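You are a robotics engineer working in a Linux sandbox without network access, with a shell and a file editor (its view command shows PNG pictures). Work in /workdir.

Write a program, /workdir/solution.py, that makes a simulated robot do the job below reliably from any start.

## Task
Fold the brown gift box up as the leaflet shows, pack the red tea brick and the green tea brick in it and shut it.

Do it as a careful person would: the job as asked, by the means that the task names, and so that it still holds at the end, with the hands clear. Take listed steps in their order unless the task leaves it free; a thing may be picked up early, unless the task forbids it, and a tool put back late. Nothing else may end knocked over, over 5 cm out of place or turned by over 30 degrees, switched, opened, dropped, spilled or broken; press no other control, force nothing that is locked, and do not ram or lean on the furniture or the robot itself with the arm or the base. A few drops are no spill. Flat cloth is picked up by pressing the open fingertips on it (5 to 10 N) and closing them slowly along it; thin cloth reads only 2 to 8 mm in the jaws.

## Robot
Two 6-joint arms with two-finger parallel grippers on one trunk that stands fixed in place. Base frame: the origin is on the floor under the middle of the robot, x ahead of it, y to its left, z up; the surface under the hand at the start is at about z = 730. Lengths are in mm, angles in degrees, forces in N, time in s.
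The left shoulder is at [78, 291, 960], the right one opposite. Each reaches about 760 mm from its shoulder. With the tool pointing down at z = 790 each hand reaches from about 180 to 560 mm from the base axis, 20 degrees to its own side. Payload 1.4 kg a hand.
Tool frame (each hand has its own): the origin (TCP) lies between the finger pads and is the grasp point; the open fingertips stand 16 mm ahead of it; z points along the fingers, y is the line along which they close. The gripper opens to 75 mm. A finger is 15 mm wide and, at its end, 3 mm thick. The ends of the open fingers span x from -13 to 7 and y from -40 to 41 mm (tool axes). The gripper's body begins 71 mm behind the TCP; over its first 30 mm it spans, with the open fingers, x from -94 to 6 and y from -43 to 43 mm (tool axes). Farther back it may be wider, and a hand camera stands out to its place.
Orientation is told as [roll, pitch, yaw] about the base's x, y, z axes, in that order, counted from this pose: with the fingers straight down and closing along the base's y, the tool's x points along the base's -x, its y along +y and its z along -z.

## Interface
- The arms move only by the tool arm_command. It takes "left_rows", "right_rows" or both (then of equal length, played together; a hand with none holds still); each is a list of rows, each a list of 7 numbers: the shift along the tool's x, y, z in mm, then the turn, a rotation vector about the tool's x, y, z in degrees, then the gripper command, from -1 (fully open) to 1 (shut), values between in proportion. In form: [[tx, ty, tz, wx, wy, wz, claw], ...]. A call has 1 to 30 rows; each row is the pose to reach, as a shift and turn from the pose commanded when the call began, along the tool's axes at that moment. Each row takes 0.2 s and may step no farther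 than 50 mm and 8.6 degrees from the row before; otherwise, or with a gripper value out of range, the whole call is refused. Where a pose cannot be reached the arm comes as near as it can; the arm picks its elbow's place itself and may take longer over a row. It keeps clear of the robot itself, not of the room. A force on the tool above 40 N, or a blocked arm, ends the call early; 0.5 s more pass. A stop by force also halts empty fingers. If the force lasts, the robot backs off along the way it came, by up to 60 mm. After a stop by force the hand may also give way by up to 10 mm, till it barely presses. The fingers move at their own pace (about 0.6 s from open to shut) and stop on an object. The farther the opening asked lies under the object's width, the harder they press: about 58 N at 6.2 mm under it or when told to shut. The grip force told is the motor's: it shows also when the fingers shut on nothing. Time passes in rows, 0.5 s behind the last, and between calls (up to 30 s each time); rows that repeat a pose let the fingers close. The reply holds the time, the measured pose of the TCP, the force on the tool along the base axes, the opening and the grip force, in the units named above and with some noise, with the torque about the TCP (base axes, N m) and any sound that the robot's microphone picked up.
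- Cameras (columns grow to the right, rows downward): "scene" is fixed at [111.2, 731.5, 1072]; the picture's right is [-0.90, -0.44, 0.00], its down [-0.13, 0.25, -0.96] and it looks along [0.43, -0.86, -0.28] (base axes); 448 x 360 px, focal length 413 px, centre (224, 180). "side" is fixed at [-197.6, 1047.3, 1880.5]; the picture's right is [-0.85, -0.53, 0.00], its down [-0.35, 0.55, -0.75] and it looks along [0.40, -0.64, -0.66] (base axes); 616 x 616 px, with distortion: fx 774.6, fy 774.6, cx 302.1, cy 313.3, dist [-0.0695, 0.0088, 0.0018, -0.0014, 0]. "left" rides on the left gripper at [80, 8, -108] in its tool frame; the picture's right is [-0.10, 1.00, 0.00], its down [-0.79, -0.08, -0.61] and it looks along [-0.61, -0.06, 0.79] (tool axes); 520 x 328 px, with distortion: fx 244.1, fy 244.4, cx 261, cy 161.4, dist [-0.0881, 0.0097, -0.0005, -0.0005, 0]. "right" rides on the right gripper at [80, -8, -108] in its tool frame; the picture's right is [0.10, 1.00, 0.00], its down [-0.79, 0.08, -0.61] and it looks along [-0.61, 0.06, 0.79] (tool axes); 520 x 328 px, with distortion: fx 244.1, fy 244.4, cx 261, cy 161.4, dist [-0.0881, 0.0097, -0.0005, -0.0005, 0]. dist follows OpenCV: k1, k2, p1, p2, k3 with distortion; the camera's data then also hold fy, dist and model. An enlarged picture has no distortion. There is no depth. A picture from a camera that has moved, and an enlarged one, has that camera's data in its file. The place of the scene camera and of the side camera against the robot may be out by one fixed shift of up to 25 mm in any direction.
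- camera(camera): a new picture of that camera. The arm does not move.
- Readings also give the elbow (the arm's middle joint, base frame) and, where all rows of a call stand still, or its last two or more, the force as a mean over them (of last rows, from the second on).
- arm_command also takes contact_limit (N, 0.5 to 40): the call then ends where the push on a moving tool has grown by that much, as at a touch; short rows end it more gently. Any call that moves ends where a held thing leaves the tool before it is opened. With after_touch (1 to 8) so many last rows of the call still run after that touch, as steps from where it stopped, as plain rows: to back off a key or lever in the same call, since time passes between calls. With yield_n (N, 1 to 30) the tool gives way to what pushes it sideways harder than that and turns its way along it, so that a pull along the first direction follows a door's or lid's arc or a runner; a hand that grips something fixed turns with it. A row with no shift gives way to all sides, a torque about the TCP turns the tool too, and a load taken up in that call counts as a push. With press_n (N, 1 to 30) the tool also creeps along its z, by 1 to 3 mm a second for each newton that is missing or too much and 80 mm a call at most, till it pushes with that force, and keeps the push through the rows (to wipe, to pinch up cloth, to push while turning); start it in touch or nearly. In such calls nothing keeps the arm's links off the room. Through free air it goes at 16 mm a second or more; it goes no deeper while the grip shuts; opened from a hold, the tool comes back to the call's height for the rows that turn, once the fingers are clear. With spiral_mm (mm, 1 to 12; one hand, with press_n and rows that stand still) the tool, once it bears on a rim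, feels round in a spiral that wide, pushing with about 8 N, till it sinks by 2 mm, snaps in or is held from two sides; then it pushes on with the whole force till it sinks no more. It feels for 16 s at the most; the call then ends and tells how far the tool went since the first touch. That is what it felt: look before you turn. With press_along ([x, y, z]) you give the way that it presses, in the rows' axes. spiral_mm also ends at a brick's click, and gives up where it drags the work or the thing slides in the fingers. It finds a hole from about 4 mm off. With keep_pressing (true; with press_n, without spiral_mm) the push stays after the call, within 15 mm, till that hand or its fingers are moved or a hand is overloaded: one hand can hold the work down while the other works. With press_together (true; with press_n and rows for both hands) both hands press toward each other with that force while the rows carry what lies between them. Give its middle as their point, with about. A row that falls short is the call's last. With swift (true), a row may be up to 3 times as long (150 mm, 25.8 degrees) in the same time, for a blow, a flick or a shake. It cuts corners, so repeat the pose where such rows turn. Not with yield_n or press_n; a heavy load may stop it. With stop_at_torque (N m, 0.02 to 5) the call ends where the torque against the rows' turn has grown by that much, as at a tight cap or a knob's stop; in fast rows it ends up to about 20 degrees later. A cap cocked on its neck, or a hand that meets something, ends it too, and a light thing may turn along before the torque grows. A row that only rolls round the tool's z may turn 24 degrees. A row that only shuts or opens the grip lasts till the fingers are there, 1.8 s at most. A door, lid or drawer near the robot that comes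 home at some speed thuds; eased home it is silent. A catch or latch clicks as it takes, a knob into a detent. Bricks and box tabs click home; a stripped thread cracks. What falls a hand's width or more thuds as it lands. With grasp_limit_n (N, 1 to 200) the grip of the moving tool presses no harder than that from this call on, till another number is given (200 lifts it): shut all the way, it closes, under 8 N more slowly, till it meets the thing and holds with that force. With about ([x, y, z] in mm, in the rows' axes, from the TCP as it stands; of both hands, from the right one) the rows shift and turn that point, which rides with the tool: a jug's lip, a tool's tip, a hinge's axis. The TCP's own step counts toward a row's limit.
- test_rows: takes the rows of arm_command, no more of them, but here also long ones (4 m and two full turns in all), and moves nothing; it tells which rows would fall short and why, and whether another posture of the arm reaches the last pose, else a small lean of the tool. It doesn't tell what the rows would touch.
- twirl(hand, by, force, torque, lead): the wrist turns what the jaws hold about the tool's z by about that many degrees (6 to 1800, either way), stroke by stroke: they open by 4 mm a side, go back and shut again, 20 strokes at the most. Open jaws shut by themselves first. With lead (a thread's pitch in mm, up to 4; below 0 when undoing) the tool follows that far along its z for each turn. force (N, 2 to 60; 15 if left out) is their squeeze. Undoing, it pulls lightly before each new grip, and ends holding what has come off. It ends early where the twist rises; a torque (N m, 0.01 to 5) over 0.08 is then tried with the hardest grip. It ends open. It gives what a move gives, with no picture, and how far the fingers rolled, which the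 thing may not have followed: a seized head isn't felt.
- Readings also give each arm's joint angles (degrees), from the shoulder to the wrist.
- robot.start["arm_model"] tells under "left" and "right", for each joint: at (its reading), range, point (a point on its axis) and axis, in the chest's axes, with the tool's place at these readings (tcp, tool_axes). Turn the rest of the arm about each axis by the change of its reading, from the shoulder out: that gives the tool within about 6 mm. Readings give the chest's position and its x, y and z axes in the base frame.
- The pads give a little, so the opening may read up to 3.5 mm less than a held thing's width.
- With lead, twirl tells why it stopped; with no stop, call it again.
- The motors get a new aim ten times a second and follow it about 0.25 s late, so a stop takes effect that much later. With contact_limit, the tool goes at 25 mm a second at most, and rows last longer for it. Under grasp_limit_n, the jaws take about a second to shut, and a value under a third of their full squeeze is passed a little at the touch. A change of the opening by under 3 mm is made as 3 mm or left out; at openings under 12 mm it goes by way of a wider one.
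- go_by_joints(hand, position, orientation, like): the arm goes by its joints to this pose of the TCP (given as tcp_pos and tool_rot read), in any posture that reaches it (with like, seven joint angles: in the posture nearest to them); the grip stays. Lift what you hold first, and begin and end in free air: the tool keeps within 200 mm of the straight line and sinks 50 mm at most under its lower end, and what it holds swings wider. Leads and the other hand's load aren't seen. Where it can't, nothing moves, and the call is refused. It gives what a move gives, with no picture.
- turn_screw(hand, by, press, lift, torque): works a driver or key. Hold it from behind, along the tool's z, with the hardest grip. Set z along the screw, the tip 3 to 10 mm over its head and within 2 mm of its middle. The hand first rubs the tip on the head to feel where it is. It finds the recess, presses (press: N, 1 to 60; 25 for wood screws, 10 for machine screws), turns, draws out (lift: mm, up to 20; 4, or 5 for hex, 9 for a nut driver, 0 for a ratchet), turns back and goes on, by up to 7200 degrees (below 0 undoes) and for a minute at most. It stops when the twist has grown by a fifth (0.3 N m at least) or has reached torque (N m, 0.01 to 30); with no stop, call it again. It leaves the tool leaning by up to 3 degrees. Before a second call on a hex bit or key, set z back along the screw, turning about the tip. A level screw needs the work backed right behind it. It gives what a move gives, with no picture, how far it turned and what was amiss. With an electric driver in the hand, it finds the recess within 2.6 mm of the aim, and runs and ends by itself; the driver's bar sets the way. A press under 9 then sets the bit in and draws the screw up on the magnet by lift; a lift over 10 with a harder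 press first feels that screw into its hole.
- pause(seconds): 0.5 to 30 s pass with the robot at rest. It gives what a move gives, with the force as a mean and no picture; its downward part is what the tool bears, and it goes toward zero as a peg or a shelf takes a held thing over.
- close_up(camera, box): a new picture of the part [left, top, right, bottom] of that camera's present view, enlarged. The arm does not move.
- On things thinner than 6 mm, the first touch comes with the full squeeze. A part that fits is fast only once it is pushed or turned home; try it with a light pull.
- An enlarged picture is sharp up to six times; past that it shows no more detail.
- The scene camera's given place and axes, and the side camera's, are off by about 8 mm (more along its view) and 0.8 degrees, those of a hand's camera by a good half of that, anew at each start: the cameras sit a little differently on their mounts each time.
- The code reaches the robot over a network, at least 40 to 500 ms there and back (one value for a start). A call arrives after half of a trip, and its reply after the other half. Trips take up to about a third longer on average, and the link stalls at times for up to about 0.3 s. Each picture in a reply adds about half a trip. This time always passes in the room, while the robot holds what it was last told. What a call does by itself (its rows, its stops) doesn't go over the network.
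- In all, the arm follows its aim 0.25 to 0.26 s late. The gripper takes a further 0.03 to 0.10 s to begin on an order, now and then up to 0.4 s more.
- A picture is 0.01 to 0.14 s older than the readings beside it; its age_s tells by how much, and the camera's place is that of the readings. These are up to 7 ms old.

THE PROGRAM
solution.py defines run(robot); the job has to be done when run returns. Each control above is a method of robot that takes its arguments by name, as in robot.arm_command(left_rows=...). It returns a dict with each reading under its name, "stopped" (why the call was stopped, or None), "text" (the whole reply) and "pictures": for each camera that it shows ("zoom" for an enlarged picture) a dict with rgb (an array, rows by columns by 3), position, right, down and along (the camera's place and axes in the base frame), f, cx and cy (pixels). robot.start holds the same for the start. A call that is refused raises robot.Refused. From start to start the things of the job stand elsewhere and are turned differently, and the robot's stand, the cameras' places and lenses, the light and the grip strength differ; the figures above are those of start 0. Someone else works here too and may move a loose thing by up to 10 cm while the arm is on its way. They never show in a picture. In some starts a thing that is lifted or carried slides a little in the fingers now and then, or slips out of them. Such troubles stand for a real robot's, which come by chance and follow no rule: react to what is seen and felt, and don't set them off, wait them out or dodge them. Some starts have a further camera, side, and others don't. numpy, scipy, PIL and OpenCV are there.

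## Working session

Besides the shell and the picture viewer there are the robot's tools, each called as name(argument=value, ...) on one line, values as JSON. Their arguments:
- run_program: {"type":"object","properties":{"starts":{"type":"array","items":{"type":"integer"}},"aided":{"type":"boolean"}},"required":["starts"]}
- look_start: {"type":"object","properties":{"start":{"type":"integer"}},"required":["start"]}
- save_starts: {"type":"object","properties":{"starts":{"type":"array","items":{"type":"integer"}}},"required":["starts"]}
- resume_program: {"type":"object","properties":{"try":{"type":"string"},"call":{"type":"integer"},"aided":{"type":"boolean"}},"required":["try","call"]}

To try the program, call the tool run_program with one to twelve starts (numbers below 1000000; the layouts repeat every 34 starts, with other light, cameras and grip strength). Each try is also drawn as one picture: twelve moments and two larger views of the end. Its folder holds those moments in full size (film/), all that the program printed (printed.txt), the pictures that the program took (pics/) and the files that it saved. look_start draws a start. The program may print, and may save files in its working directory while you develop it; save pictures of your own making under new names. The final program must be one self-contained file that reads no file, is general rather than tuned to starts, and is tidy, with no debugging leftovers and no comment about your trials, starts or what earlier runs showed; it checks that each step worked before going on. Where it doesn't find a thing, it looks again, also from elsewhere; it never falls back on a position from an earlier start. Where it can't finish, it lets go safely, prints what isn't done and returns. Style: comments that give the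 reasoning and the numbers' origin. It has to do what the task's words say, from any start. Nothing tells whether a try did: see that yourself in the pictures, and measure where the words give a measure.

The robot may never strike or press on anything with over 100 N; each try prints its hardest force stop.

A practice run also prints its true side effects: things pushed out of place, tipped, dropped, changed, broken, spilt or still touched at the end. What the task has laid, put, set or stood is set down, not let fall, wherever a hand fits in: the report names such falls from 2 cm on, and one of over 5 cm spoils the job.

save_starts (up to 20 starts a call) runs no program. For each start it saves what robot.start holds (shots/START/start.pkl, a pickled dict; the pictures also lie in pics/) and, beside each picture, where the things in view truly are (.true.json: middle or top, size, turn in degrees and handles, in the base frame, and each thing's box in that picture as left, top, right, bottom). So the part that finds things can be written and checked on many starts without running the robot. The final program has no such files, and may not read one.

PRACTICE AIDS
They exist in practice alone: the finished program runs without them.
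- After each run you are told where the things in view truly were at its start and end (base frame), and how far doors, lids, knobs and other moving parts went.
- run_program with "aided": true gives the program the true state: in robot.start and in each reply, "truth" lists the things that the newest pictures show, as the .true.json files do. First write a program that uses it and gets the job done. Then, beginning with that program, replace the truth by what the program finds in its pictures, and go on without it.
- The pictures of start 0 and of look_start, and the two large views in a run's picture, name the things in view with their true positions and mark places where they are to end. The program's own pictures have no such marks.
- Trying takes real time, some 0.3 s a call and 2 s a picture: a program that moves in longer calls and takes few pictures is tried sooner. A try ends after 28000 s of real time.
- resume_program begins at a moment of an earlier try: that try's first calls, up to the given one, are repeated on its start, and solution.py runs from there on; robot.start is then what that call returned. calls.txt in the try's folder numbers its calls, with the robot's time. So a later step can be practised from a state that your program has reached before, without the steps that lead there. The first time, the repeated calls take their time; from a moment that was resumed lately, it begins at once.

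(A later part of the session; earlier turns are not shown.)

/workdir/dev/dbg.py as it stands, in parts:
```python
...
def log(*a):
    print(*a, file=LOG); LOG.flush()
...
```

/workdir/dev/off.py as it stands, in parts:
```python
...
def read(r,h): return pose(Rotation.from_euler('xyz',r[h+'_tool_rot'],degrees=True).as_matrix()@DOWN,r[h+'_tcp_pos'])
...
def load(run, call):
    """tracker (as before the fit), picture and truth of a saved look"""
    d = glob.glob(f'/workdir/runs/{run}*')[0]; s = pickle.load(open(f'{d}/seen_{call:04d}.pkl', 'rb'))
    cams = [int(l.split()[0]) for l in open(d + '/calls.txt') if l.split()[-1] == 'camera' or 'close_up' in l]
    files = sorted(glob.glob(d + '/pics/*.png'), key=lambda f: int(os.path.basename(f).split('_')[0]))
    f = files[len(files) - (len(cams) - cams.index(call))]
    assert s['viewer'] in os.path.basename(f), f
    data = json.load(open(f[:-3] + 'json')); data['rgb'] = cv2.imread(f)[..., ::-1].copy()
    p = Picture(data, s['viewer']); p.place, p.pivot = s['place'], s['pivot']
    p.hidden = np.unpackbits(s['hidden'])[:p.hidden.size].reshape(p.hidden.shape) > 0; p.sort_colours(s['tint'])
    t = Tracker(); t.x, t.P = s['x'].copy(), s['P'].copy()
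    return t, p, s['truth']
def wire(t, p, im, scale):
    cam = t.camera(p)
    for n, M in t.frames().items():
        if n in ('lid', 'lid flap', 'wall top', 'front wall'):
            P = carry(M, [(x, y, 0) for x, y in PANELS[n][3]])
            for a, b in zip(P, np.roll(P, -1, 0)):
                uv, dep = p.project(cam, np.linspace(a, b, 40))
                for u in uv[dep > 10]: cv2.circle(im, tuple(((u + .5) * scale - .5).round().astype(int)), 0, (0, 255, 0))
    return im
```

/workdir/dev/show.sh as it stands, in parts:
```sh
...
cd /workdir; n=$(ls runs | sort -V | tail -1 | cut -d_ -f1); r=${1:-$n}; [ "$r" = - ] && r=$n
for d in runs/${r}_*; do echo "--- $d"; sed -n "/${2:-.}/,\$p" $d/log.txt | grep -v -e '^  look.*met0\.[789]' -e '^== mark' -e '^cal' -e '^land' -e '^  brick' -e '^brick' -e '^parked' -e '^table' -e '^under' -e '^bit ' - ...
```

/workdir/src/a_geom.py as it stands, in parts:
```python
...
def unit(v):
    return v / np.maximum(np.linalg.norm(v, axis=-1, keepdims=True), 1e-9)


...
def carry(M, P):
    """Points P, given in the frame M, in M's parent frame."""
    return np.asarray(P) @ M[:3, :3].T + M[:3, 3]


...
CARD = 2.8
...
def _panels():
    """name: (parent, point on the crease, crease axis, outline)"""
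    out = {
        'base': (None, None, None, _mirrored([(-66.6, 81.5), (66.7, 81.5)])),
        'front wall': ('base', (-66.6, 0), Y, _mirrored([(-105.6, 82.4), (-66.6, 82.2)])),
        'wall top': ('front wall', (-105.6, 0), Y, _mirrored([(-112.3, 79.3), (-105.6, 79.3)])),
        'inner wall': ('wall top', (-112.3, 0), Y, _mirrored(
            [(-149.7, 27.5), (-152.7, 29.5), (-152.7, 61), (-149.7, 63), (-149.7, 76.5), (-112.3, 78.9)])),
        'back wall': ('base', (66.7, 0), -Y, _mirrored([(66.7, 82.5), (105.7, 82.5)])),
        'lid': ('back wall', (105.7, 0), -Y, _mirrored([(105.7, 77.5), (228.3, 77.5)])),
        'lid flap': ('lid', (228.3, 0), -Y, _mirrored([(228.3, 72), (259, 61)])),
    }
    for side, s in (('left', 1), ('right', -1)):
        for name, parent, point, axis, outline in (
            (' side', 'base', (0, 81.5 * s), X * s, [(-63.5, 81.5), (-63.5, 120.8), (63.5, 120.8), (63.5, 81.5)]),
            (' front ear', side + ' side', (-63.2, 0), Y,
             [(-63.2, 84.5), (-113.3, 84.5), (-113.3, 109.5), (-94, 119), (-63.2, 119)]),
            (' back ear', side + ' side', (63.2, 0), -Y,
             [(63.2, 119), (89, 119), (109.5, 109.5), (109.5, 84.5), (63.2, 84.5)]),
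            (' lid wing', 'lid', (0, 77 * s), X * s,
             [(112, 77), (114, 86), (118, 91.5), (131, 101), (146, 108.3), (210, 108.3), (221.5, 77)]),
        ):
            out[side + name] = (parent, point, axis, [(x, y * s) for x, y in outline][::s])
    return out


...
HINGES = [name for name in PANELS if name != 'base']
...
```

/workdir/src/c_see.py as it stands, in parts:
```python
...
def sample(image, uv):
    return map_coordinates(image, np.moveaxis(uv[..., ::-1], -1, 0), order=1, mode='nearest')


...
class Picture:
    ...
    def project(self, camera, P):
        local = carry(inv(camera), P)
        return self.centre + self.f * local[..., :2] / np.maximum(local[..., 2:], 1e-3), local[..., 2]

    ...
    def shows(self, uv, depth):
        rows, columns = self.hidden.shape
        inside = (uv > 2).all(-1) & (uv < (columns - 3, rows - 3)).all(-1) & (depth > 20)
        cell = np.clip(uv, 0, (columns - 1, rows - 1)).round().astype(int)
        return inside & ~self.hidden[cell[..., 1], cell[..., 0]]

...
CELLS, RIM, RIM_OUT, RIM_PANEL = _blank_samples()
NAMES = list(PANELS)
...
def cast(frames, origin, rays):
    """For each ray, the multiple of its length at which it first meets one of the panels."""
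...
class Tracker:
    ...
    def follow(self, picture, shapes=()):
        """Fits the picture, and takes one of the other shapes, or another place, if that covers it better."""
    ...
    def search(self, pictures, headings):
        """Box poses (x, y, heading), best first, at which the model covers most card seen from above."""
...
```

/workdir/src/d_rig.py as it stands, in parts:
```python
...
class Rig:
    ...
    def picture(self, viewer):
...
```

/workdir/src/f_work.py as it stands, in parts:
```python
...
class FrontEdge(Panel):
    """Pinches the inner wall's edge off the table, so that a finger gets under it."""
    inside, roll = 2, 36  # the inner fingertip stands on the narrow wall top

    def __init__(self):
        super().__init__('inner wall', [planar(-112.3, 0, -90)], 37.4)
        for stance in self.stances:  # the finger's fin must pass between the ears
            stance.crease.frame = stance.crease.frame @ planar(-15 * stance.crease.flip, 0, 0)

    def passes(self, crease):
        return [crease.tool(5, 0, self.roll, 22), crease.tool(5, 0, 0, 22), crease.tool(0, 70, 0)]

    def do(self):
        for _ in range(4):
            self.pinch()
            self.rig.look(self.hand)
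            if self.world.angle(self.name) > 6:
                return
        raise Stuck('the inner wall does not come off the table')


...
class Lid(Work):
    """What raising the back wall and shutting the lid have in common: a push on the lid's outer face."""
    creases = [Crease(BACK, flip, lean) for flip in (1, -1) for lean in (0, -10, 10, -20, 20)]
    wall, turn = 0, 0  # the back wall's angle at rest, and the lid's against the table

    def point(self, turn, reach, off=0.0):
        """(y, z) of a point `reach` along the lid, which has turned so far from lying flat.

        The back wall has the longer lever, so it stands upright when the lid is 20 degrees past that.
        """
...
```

```bash
cd /workdir; sed -n '/WORK inner wall/,/WORK tabs/p' runs/030_start0/log.txt runs/029_start0/log.txt | cut -c1-150 | head -24; cat > /tmp/t3.py <<'E'
import sys,re
exec(open('/workdir/dev/off.py').read())
def sharpness(self, picture, name, angle):
    camera, frames = self.camera(picture), self.frames(**{name: angle})
    own = (RIM_PANEL == NAMES.index(name)) & (abs(RIM[:, 0]) > 66) & (abs(RIM[:, 1]) > 86)
    P = carry(frames[name], RIM[own] + CARD / 2 * Z); eye = camera[:3, 3]
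    along = np.cross(Z, RIM_OUT[own]) @ frames[name][:3, :3].T
    uv, depth = picture.project(camera, P)
    keep = picture.shows(uv, depth) & (cast({n: M for n, M in frames.items() if n != name}, eye, P - eye) > 0.98)
    normal = unit((picture.project(camera, P + along)[0] - uv)[:, ::-1] * (1, -1))
    off = np.arange(-4, 4.1, 1)
    prof = sample(picture.light, uv[:, None] + off[:, None] * normal[:, None])
    step = abs(prof[:, 2:] - prof[:, :-2]).max(1)
    return np.minimum(step, 0.25)[keep].sum() / max(keep.sum(), 8) * 4, keep.sum()
for run in sys.argv[1:]:
    d=glob.glob(f'/workdir/runs/{run}*')[0]; name=None
    for line in open(d+'/log.txt').readlines()[:330]:
        if line.startswith('WORK'): name=' '.join(line.split()[1:-2])
        if line.startswith('move'): name=None
        m=re.search(r'look \w+ c(\d+)',line)
        if not m or name is None or not ('ear' in name or name in ('inner wall','front wall','back wall')): continue
        c=int(m[1])
        try: t,p,tr=load(run,c)
        except Exception as e: continue
        t.follow(p); s=f'{run[:3]} {c} {p.viewer[0]} {name:15s}'
        for ear in [n for n in HINGES if ('front ear' if 'front' in name or 'inner' in name else 'back ear') in n]:
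            A=np.arange(0,100,3); r=np.array([sharpness(t,p,ear,a) for a in A]); i=r[:,0].argmax()
            s+=f" | true {tr[ear]['now']:3.0f} best {A[i]:3d} {r[i,0]:.2f} n{r[i,1]:.0f} at-true {sharpness(t,p,ear,tr[ear]['now'])[0]:.2f} med {np.median(r[:,0]):.2f}"
        print(s,flush=True)
E
export OMP_NUM_THREADS=1 OPENBLAS_NUM_THREADS=1; timeout 280 python3 /tmp/t3.py 029_start0 033 038 2>&1 | head -50
```

```text
WORK inner wall left 15
  look left c201 met0.76 box[424.4 83.5 -88.7] err[-2.2 -9.2 3.2 1.1 1.9 2.8]
land [1.6 -0.6 -0.0] [5.0 3.5] [-0 2 12]
rolled c207 t515 l:F[-1 1 27] w39.9 g16 B[426 96]-88 FW=-0 WT=5 IW=10 [4.5 2.1]
pinch top c208 t520 l:F[4 2 26] w37.9 g14 B[426 96]-88 IW=37 [4.7 3.0]
pinched c210 t524 l:F[0 1 -1] w51.4 g0 B[425 98]-88 WT=0 IW=15 True
== mark inner wall call 210
WORK front wall left 15
  CHEAT box [424 84 -89]
  look right c213 met0.78 box[424.3 90.0 -88.3] err[-0.6 -13.0 1.4 -0.4 1.1 0.1]
hold c216 t538 r:F[1 2 20] w0.0 g45 B[425 98]-88
  look left c218 met0.84 box[423.5 88.4 -88.4] err[-0.8 -8.1 5.2 0.3 2.7 2.2]
table c220 t546 l:F[-5 -1 11] w35.9 g0 r:F[1 1 18] w0.0 g45 B[425 98]-88 [-95.6 2.7]
ploughed c221 t548 l:F[-4 2 -1] w36.1 g1 r:F[2 2 19] w0.0 g45 B[425 98]-88 IW=16
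raised c222 t555 l:F[-2 1 1] w36.1 g0 r:F[2 1 19] w0.0 g44 B[424 98]-88 RFE=88 RS=84 FW=79 WT=6 IW=22 LFE=88 LS=84
  look left c224 met0.73 box[423.5 88.3 -88.4] err[-1.0 -7.6 4.5 0.5 2.8 2.3] WT=10/1
front up c225 t562 l:F[0 1 0] w36.0 g0 r:F[-0 -0 -1] w0.0 g44 B[424 98]-88 RFE=82 FW=41 WT=1 IW=17 LFE=82
== mark front wall call 225
WORK tabs left 14
029 156 r left front ear  | true -11 best   0 0.00 n0 at-true 0.00 med 0.00 | true -12 best   0 0.00 n0 at-true 0.00 med 0.00
029 161 l left front ear  | true -11 best   0 0.52 n17 at-true 0.94 med 0.19 | true -12 best   0 0.31 n17 at-true 0.81 med 0.19
029 182 r right front ear | true  81 best   0 0.00 n0 at-true 0.00 med 0.00 | true -12 best   0 0.00 n0 at-true 0.00 med 0.00
029 188 l right front ear | true  81 best  81 1.00 n16 at-true 1.00 med 0.13 | true -12 best  99 0.73 n17 at-true 0.80 med 0.20
029 201 l inner wall      | true  81 best  24 0.34 n10 at-true 0.00 med 0.07 | true  81 best  81 0.80 n17 at-true 0.79 med 0.24
029 213 r front wall      | true  81 best  81 1.00 n17 at-true 1.00 med 0.17 | true  81 best  99 0.62 n8 at-true 0.00 med 0.00
029 218 l front wall      | true  81 best  81 0.80 n7 at-true 0.72 med 0.11 | true  81 best  81 1.00 n16 at-true 1.00 med 0.15
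029 224 l front wall      | true  82 best  42 1.00 n8 at-true 0.98 med 0.69 | true  82 best  78 1.00 n13 at-true 1.00 med 0.39
033 262 r right back ear  | true -11 best  72 0.11 n9 at-true 0.00 med 0.08 | true -12 best   3 0.56 n16 at-true 1.00 med 0.16
033 267 l right back ear  | true -11 best   3 0.38 n9 at-true 0.88 med 0.16 | true -12 best   0 0.54 n16 at-true 1.00 med 0.19
033 305 l left back ear   | true -11 best   3 0.34 n16 at-true 0.91 med 0.23 | true  34 best  75 0.39 n10 at-true 0.00 med 0.09
033 310 r left back ear   | true -11 best   0 0.54 n16 at-true 1.00 med 0.21 | true  34 best  36 0.87 n12 at-true 0.84 med 0.39
033 468 l back wall       | true  80 best  81 0.86 n16 at-true 0.86 med 0.40 | true  34 best  36 0.81 n9 at-true 0.82 med 0.34
033 472 r back wall       | true  80 best  78 1.00 n16 at-true 1.00 med 0.48 | true  34 best  33 1.00 n11 at-true 1.00 med 0.29
033 479 r back wall       | true  80 best  78 1.00 n16 at-true 1.00 med 0.51 | true  34 best  33 1.00 n16 at-true 1.00 med 0.36
033 485 r back wall       | true  80 best  72 1.00 n16 at-true 1.00 med 0.73 | true  34 best  30 1.00 n9 at-true 1.00 med 0.32
038 478 r right back ear  | true  80 best  69 1.00 n9 at-true 1.00 med 0.12 | true  34 best  33 1.00 n16 at-true 1.00 med 0.27
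038 483 l right back ear  | true  80 best  81 0.98 n16 at-true 0.98 med 0.22 | true  34 best  33 0.93 n16 at-true 0.94 med 0.26
038 496 l back wall       | true  80 best  69 1.00 n9 at-true 1.00 med 0.54 | true  81 best  78 1.00 n16 at-true 1.00 med 0.40
038 501 r back wall       | true  80 best  75 1.00 n16 at-true 0.97 med 0.54 | true  81 best   0 0.65 n15 at-true 0.59 med 0.31
038 508 r back wall       | true  80 best  75 1.00 n16 at-true 1.00 med 0.61 | true  82 best  84 0.82 n16 at-true 0.82 med 0.38
038 510 r back wall       | true  81 best  81 0.90 n16 at-true 0.89 med 0.76 | true  82 best  99 0.80 n16 at-true 0.79 med 0.57
038 517 r back wall       | true  81 best  18 0.81 n8 at-true 0.00 med 0.13 | true  87 best  24 0.42 n8 at-true 0.00 med 0.10
```

```bash
cd /workdir; cat runs/0[2-4]*/log.txt | grep "^  # " | sed 's/^  # [0-9]* //; s/[0-9][0-9.]*/N/g' | sort | uniq -c | sort -rn | cut -c1-260 | head -24; grep -h "IW=\|WT=" runs/033_start0/log.txt | head -14 | cut -c1-170; grep -h "^ear" runs/033_start0/log.txt runs/038_start0/log.txt | cut -c1-150| head; grep -h -A12 "^flap" runs/038_start0/log.txt | cut -c1-150
```

```text
      9 ['stopped in row N (left hand): the force on the tool passed its limit at N N (the readings are from after the stop); the commanded pose is now the measured one']
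      7 ['right hand out of reach, approached as far as the arm can: row N (row N: the arm would meet the other arm; short by N mm and N degrees)']
      6 ['stopped in row N (right hand): the force on the tool passed its limit at N N (the readings are from after the stop); the commanded pose is now the measured one']
      6 ["right hand out of reach, approached as far as the arm can: row N (row N: the arm would meet the robot's body; short by N mm and N degrees)"]
      5 ['stopped in row N (left hand): the held thing left the tool; the commanded pose is now the measured one']
      5 ["right hand out of reach, approached as far as the arm can: row N (row N: the arm can't take that pose from this posture; short by N mm and N degrees)"]
      4 ['stopped in row N (right hand): the held thing left the tool; the commanded pose is now the measured one']
      4 ["left hand out of reach, approached as far as the arm can: row N (row N: the arm can't take that pose from this posture; short by N mm and N degrees)"]
      3 ['right hand out of reach, approached as far as the arm can: row N (row N: joint N at its end (N is at the shoulder); short by N mm and N degrees)']
      1 ['stopped in row N (right hand): the force on the tool passed its limit at N N (the readings are from after the stop); the commanded pose is now the measured on']
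      1 ['stopped in row N (left hand): the arm was blocked (hand on something outside); the commanded pose is now the measured one']
      1 ['left hand out of reach, approached as far as the arm can: row N (row N: the arm would meet the other arm; short by N mm and N degrees)']
      1 ['left hand out of reach, approached as far as the arm can: row N (row N: joint N at its end (N is at the shoulder); short by N mm and N degrees)']
      1 ['heard: thud']
      1 ['heard: click, click']
hold c239 t597 r:F[4 0 20] w0.0 g44 B[424 98]-88 RFE=82 RS=85 FW=13 WT=53 RBE=-12 IW=14 LFE=82 LS=84 LBE=-11
stood c244 t611 l:F[-7 2 -1] w64.5 g2 r:F[5 0 19] w0.0 g44 B[423 99]-88 RFE=96 RS=83 FW=91 WT=50 LFE=96 LS=83 15 [3.7 31.9] [0.0 0.0 0.4]
ready c246 t613 l:F[-5 -1 1] w37.8 g1 r:F[5 1 18] w0.0 g44 B[424 98]-89 tilt1 RFE=97 WT=53 IW=15 LFE=97 BW=2 [32.5 59.2] [4.4 34.0]
turn95 c247 t616 l:F[-7 2 9] w37.6 g1 r:F[5 1 19] w0.0 g44 B[424 98]-89 RFE=99 WT=64 IW=33 LFE=99 BW=1 [38.2 44.0] [4.6 27.3]
turn135 c249 t620 l:F[-4 -1 7] w29.8 g2 r:F[7 -0 24] w0.0 g44 B[424 98]-89 RFE=94 RS=90 WT=93 IW=42 LFE=94 LS=90 [34.7 23.1] [5.1 19.5]
down c250 t623 l:F[-4 -1 11] w29.8 g1 r:F[6 0 22] w0.0 g44 B[424 98]-89 RFE=92 RS=90 WT=98 IW=49 LFE=92 LS=90 [35.2 5.6] [5.4 4.8]
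squeezed c252 t628 l:F[-5 0 8] w9.4 g43 r:F[5 0 22] w0.0 g44 B[424 98]-89 RFE=90 RS=89 FW=90 WT=75 IW=105 LFE=90 LS=89 [5.5 6.0]
eased c254 t630 l:F[-4 -0 6] w13.9 g0 r:F[5 1 22] w0.0 g44 B[424 98]-89 FW=90 IW=104
opened c255 t632 l:F[0 1 -1] w49.9 g0 r:F[5 1 22] w0.0 g44 B[424 98]-89 WT=78 IW=101
rolled c258 t637 l:F[0 1 -0] w49.9 g0 r:F[-0 1 -1] w0.0 g44 B[424 98]-89 WT=79 IW=100
hold c265 t655 r:F[1 2 23] w0.0 g44 B[424 98]-89 WT=80 IW=99
ear start c269 t666 l:F[-1 -1 0] w1.9 g58 r:F[1 2 24] w0.0 g44 B[424 98]-89 RS=90 WT=81 RBE=-6 IW=98
ear start c269 t666 l:F[-1 -1 0] w1.9 g58 r:F[1 2 24] w0.0 g44 B[424 98]-89 RS=90 WT=81 RBE=-6 IW=98
ear far c270 t672 l:F[-0 1 1] w1.9 g58 r:F[1 2 24] w0.0 g45 B[424 98]-89 RBE=138 BW=-0 [-4.0 -2.0 -0.7]
ear done c276 t686 l:F[-1 0 -2] w24.0 g0 r:F[-0 3 0] w0.0 g44 B[424 97]-89 RBE=80 BW=-1 LID=1
ear start c312 t780 l:F[1 -3 23] w0.0 g45 r:F[0 -1 2] w1.9 g58 B[481 -32]105 LS=90 LBE=-6
ear far c313 t786 l:F[1 -3 23] w0.0 g45 r:F[-1 -2 5] w1.9 g58 B[481 -32]105 tilt1 BW=1 LBE=139 [-2.7 2.1 -2.0]
ear done c319 t801 l:F[-0 0 -1] w0.0 g44 r:F[-0 -0 -0] w24.0 g0 B[481 -32]105 BW=-0 LBE=80
ear start c485 t1214 l:F[-0 -1 1] w1.9 g58 r:F[2 4 23] w0.0 g41 B[403 52]-90 RBE=17
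ear far c486 t1220 l:F[-1 1 6] w1.9 g58 r:F[2 4 22] w0.0 g42 B[403 53]-90 RS=91 RBE=147 [-2.3 -2.5 0.1]
ear done c492 t1237 l:F[1 0 -1] w24.0 g0 r:F[-0 -0 -1] w0.0 g42 B[403 52]-90 RBE=81
flap c503 t1264 l:F[-3 0 13] w0.0 g40 r:F[0 0 2] w2.1 g58 B[402 50]-90 LF=70
lifted c504 t1270 l:F[-2 0 12] w0.0 g40 r:F[2 -1 -1] w2.1 g58 B[402 49]-90 RS=89 RBE=82 BW=28 LID=17 LF=58
  look right c508 met0.69 box[402.0 41.2 -88.9] err[-1.0 -9.3 2.7 -0.1 0.4 0.4]
let go c508 t1275 l:F[-1 1 12] w0.0 g40 r:F[1 -1 -2] w34.0 g0 B[402 48]-90 BW=10 LS=89 LID=4 LF=54
  look right c510 met0.75 box[402.1 41.1 -89.0] err[0.1 -9.3 3.2 0.2 0.5 0.2]
stands40 c512 t1284 l:F[-2 0 12] w0.0 g40 r:F[3 1 -0] w0.0 g44 B[402 48]-90 BW=27 LID=15 LBE=81
stands70 c513 t1286 l:F[-2 0 12] w0.0 g40 r:F[1 1 -1] w0.0 g44 B[402 48]-90 RBE=86 BW=53 LID=17
stands114 c514 t1290 l:F[-2 0 12] w0.0 g40 r:F[2 -1 1] w0.0 g44 B[402 48]-90 RBE=90 BW=91 LID=23
  look right c517 met0.79 box[402.0 41.1 -88.9] err[0.6 -9.2 2.6 -0.0 0.5 0.1]
back up c518 t1296 l:F[-1 -0 -1] w0.0 g40 r:F[-0 -0 -0] w0.0 g44 B[402 49]-90 RBE=87 BW=42 LID=8
== mark back wall call 518
WORK lid right 8
  look left c522 met0.89 box[401.9 41.1 -88.9] err[-2.2 -4.4 1.1 0.9 3.0 3.3]
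```

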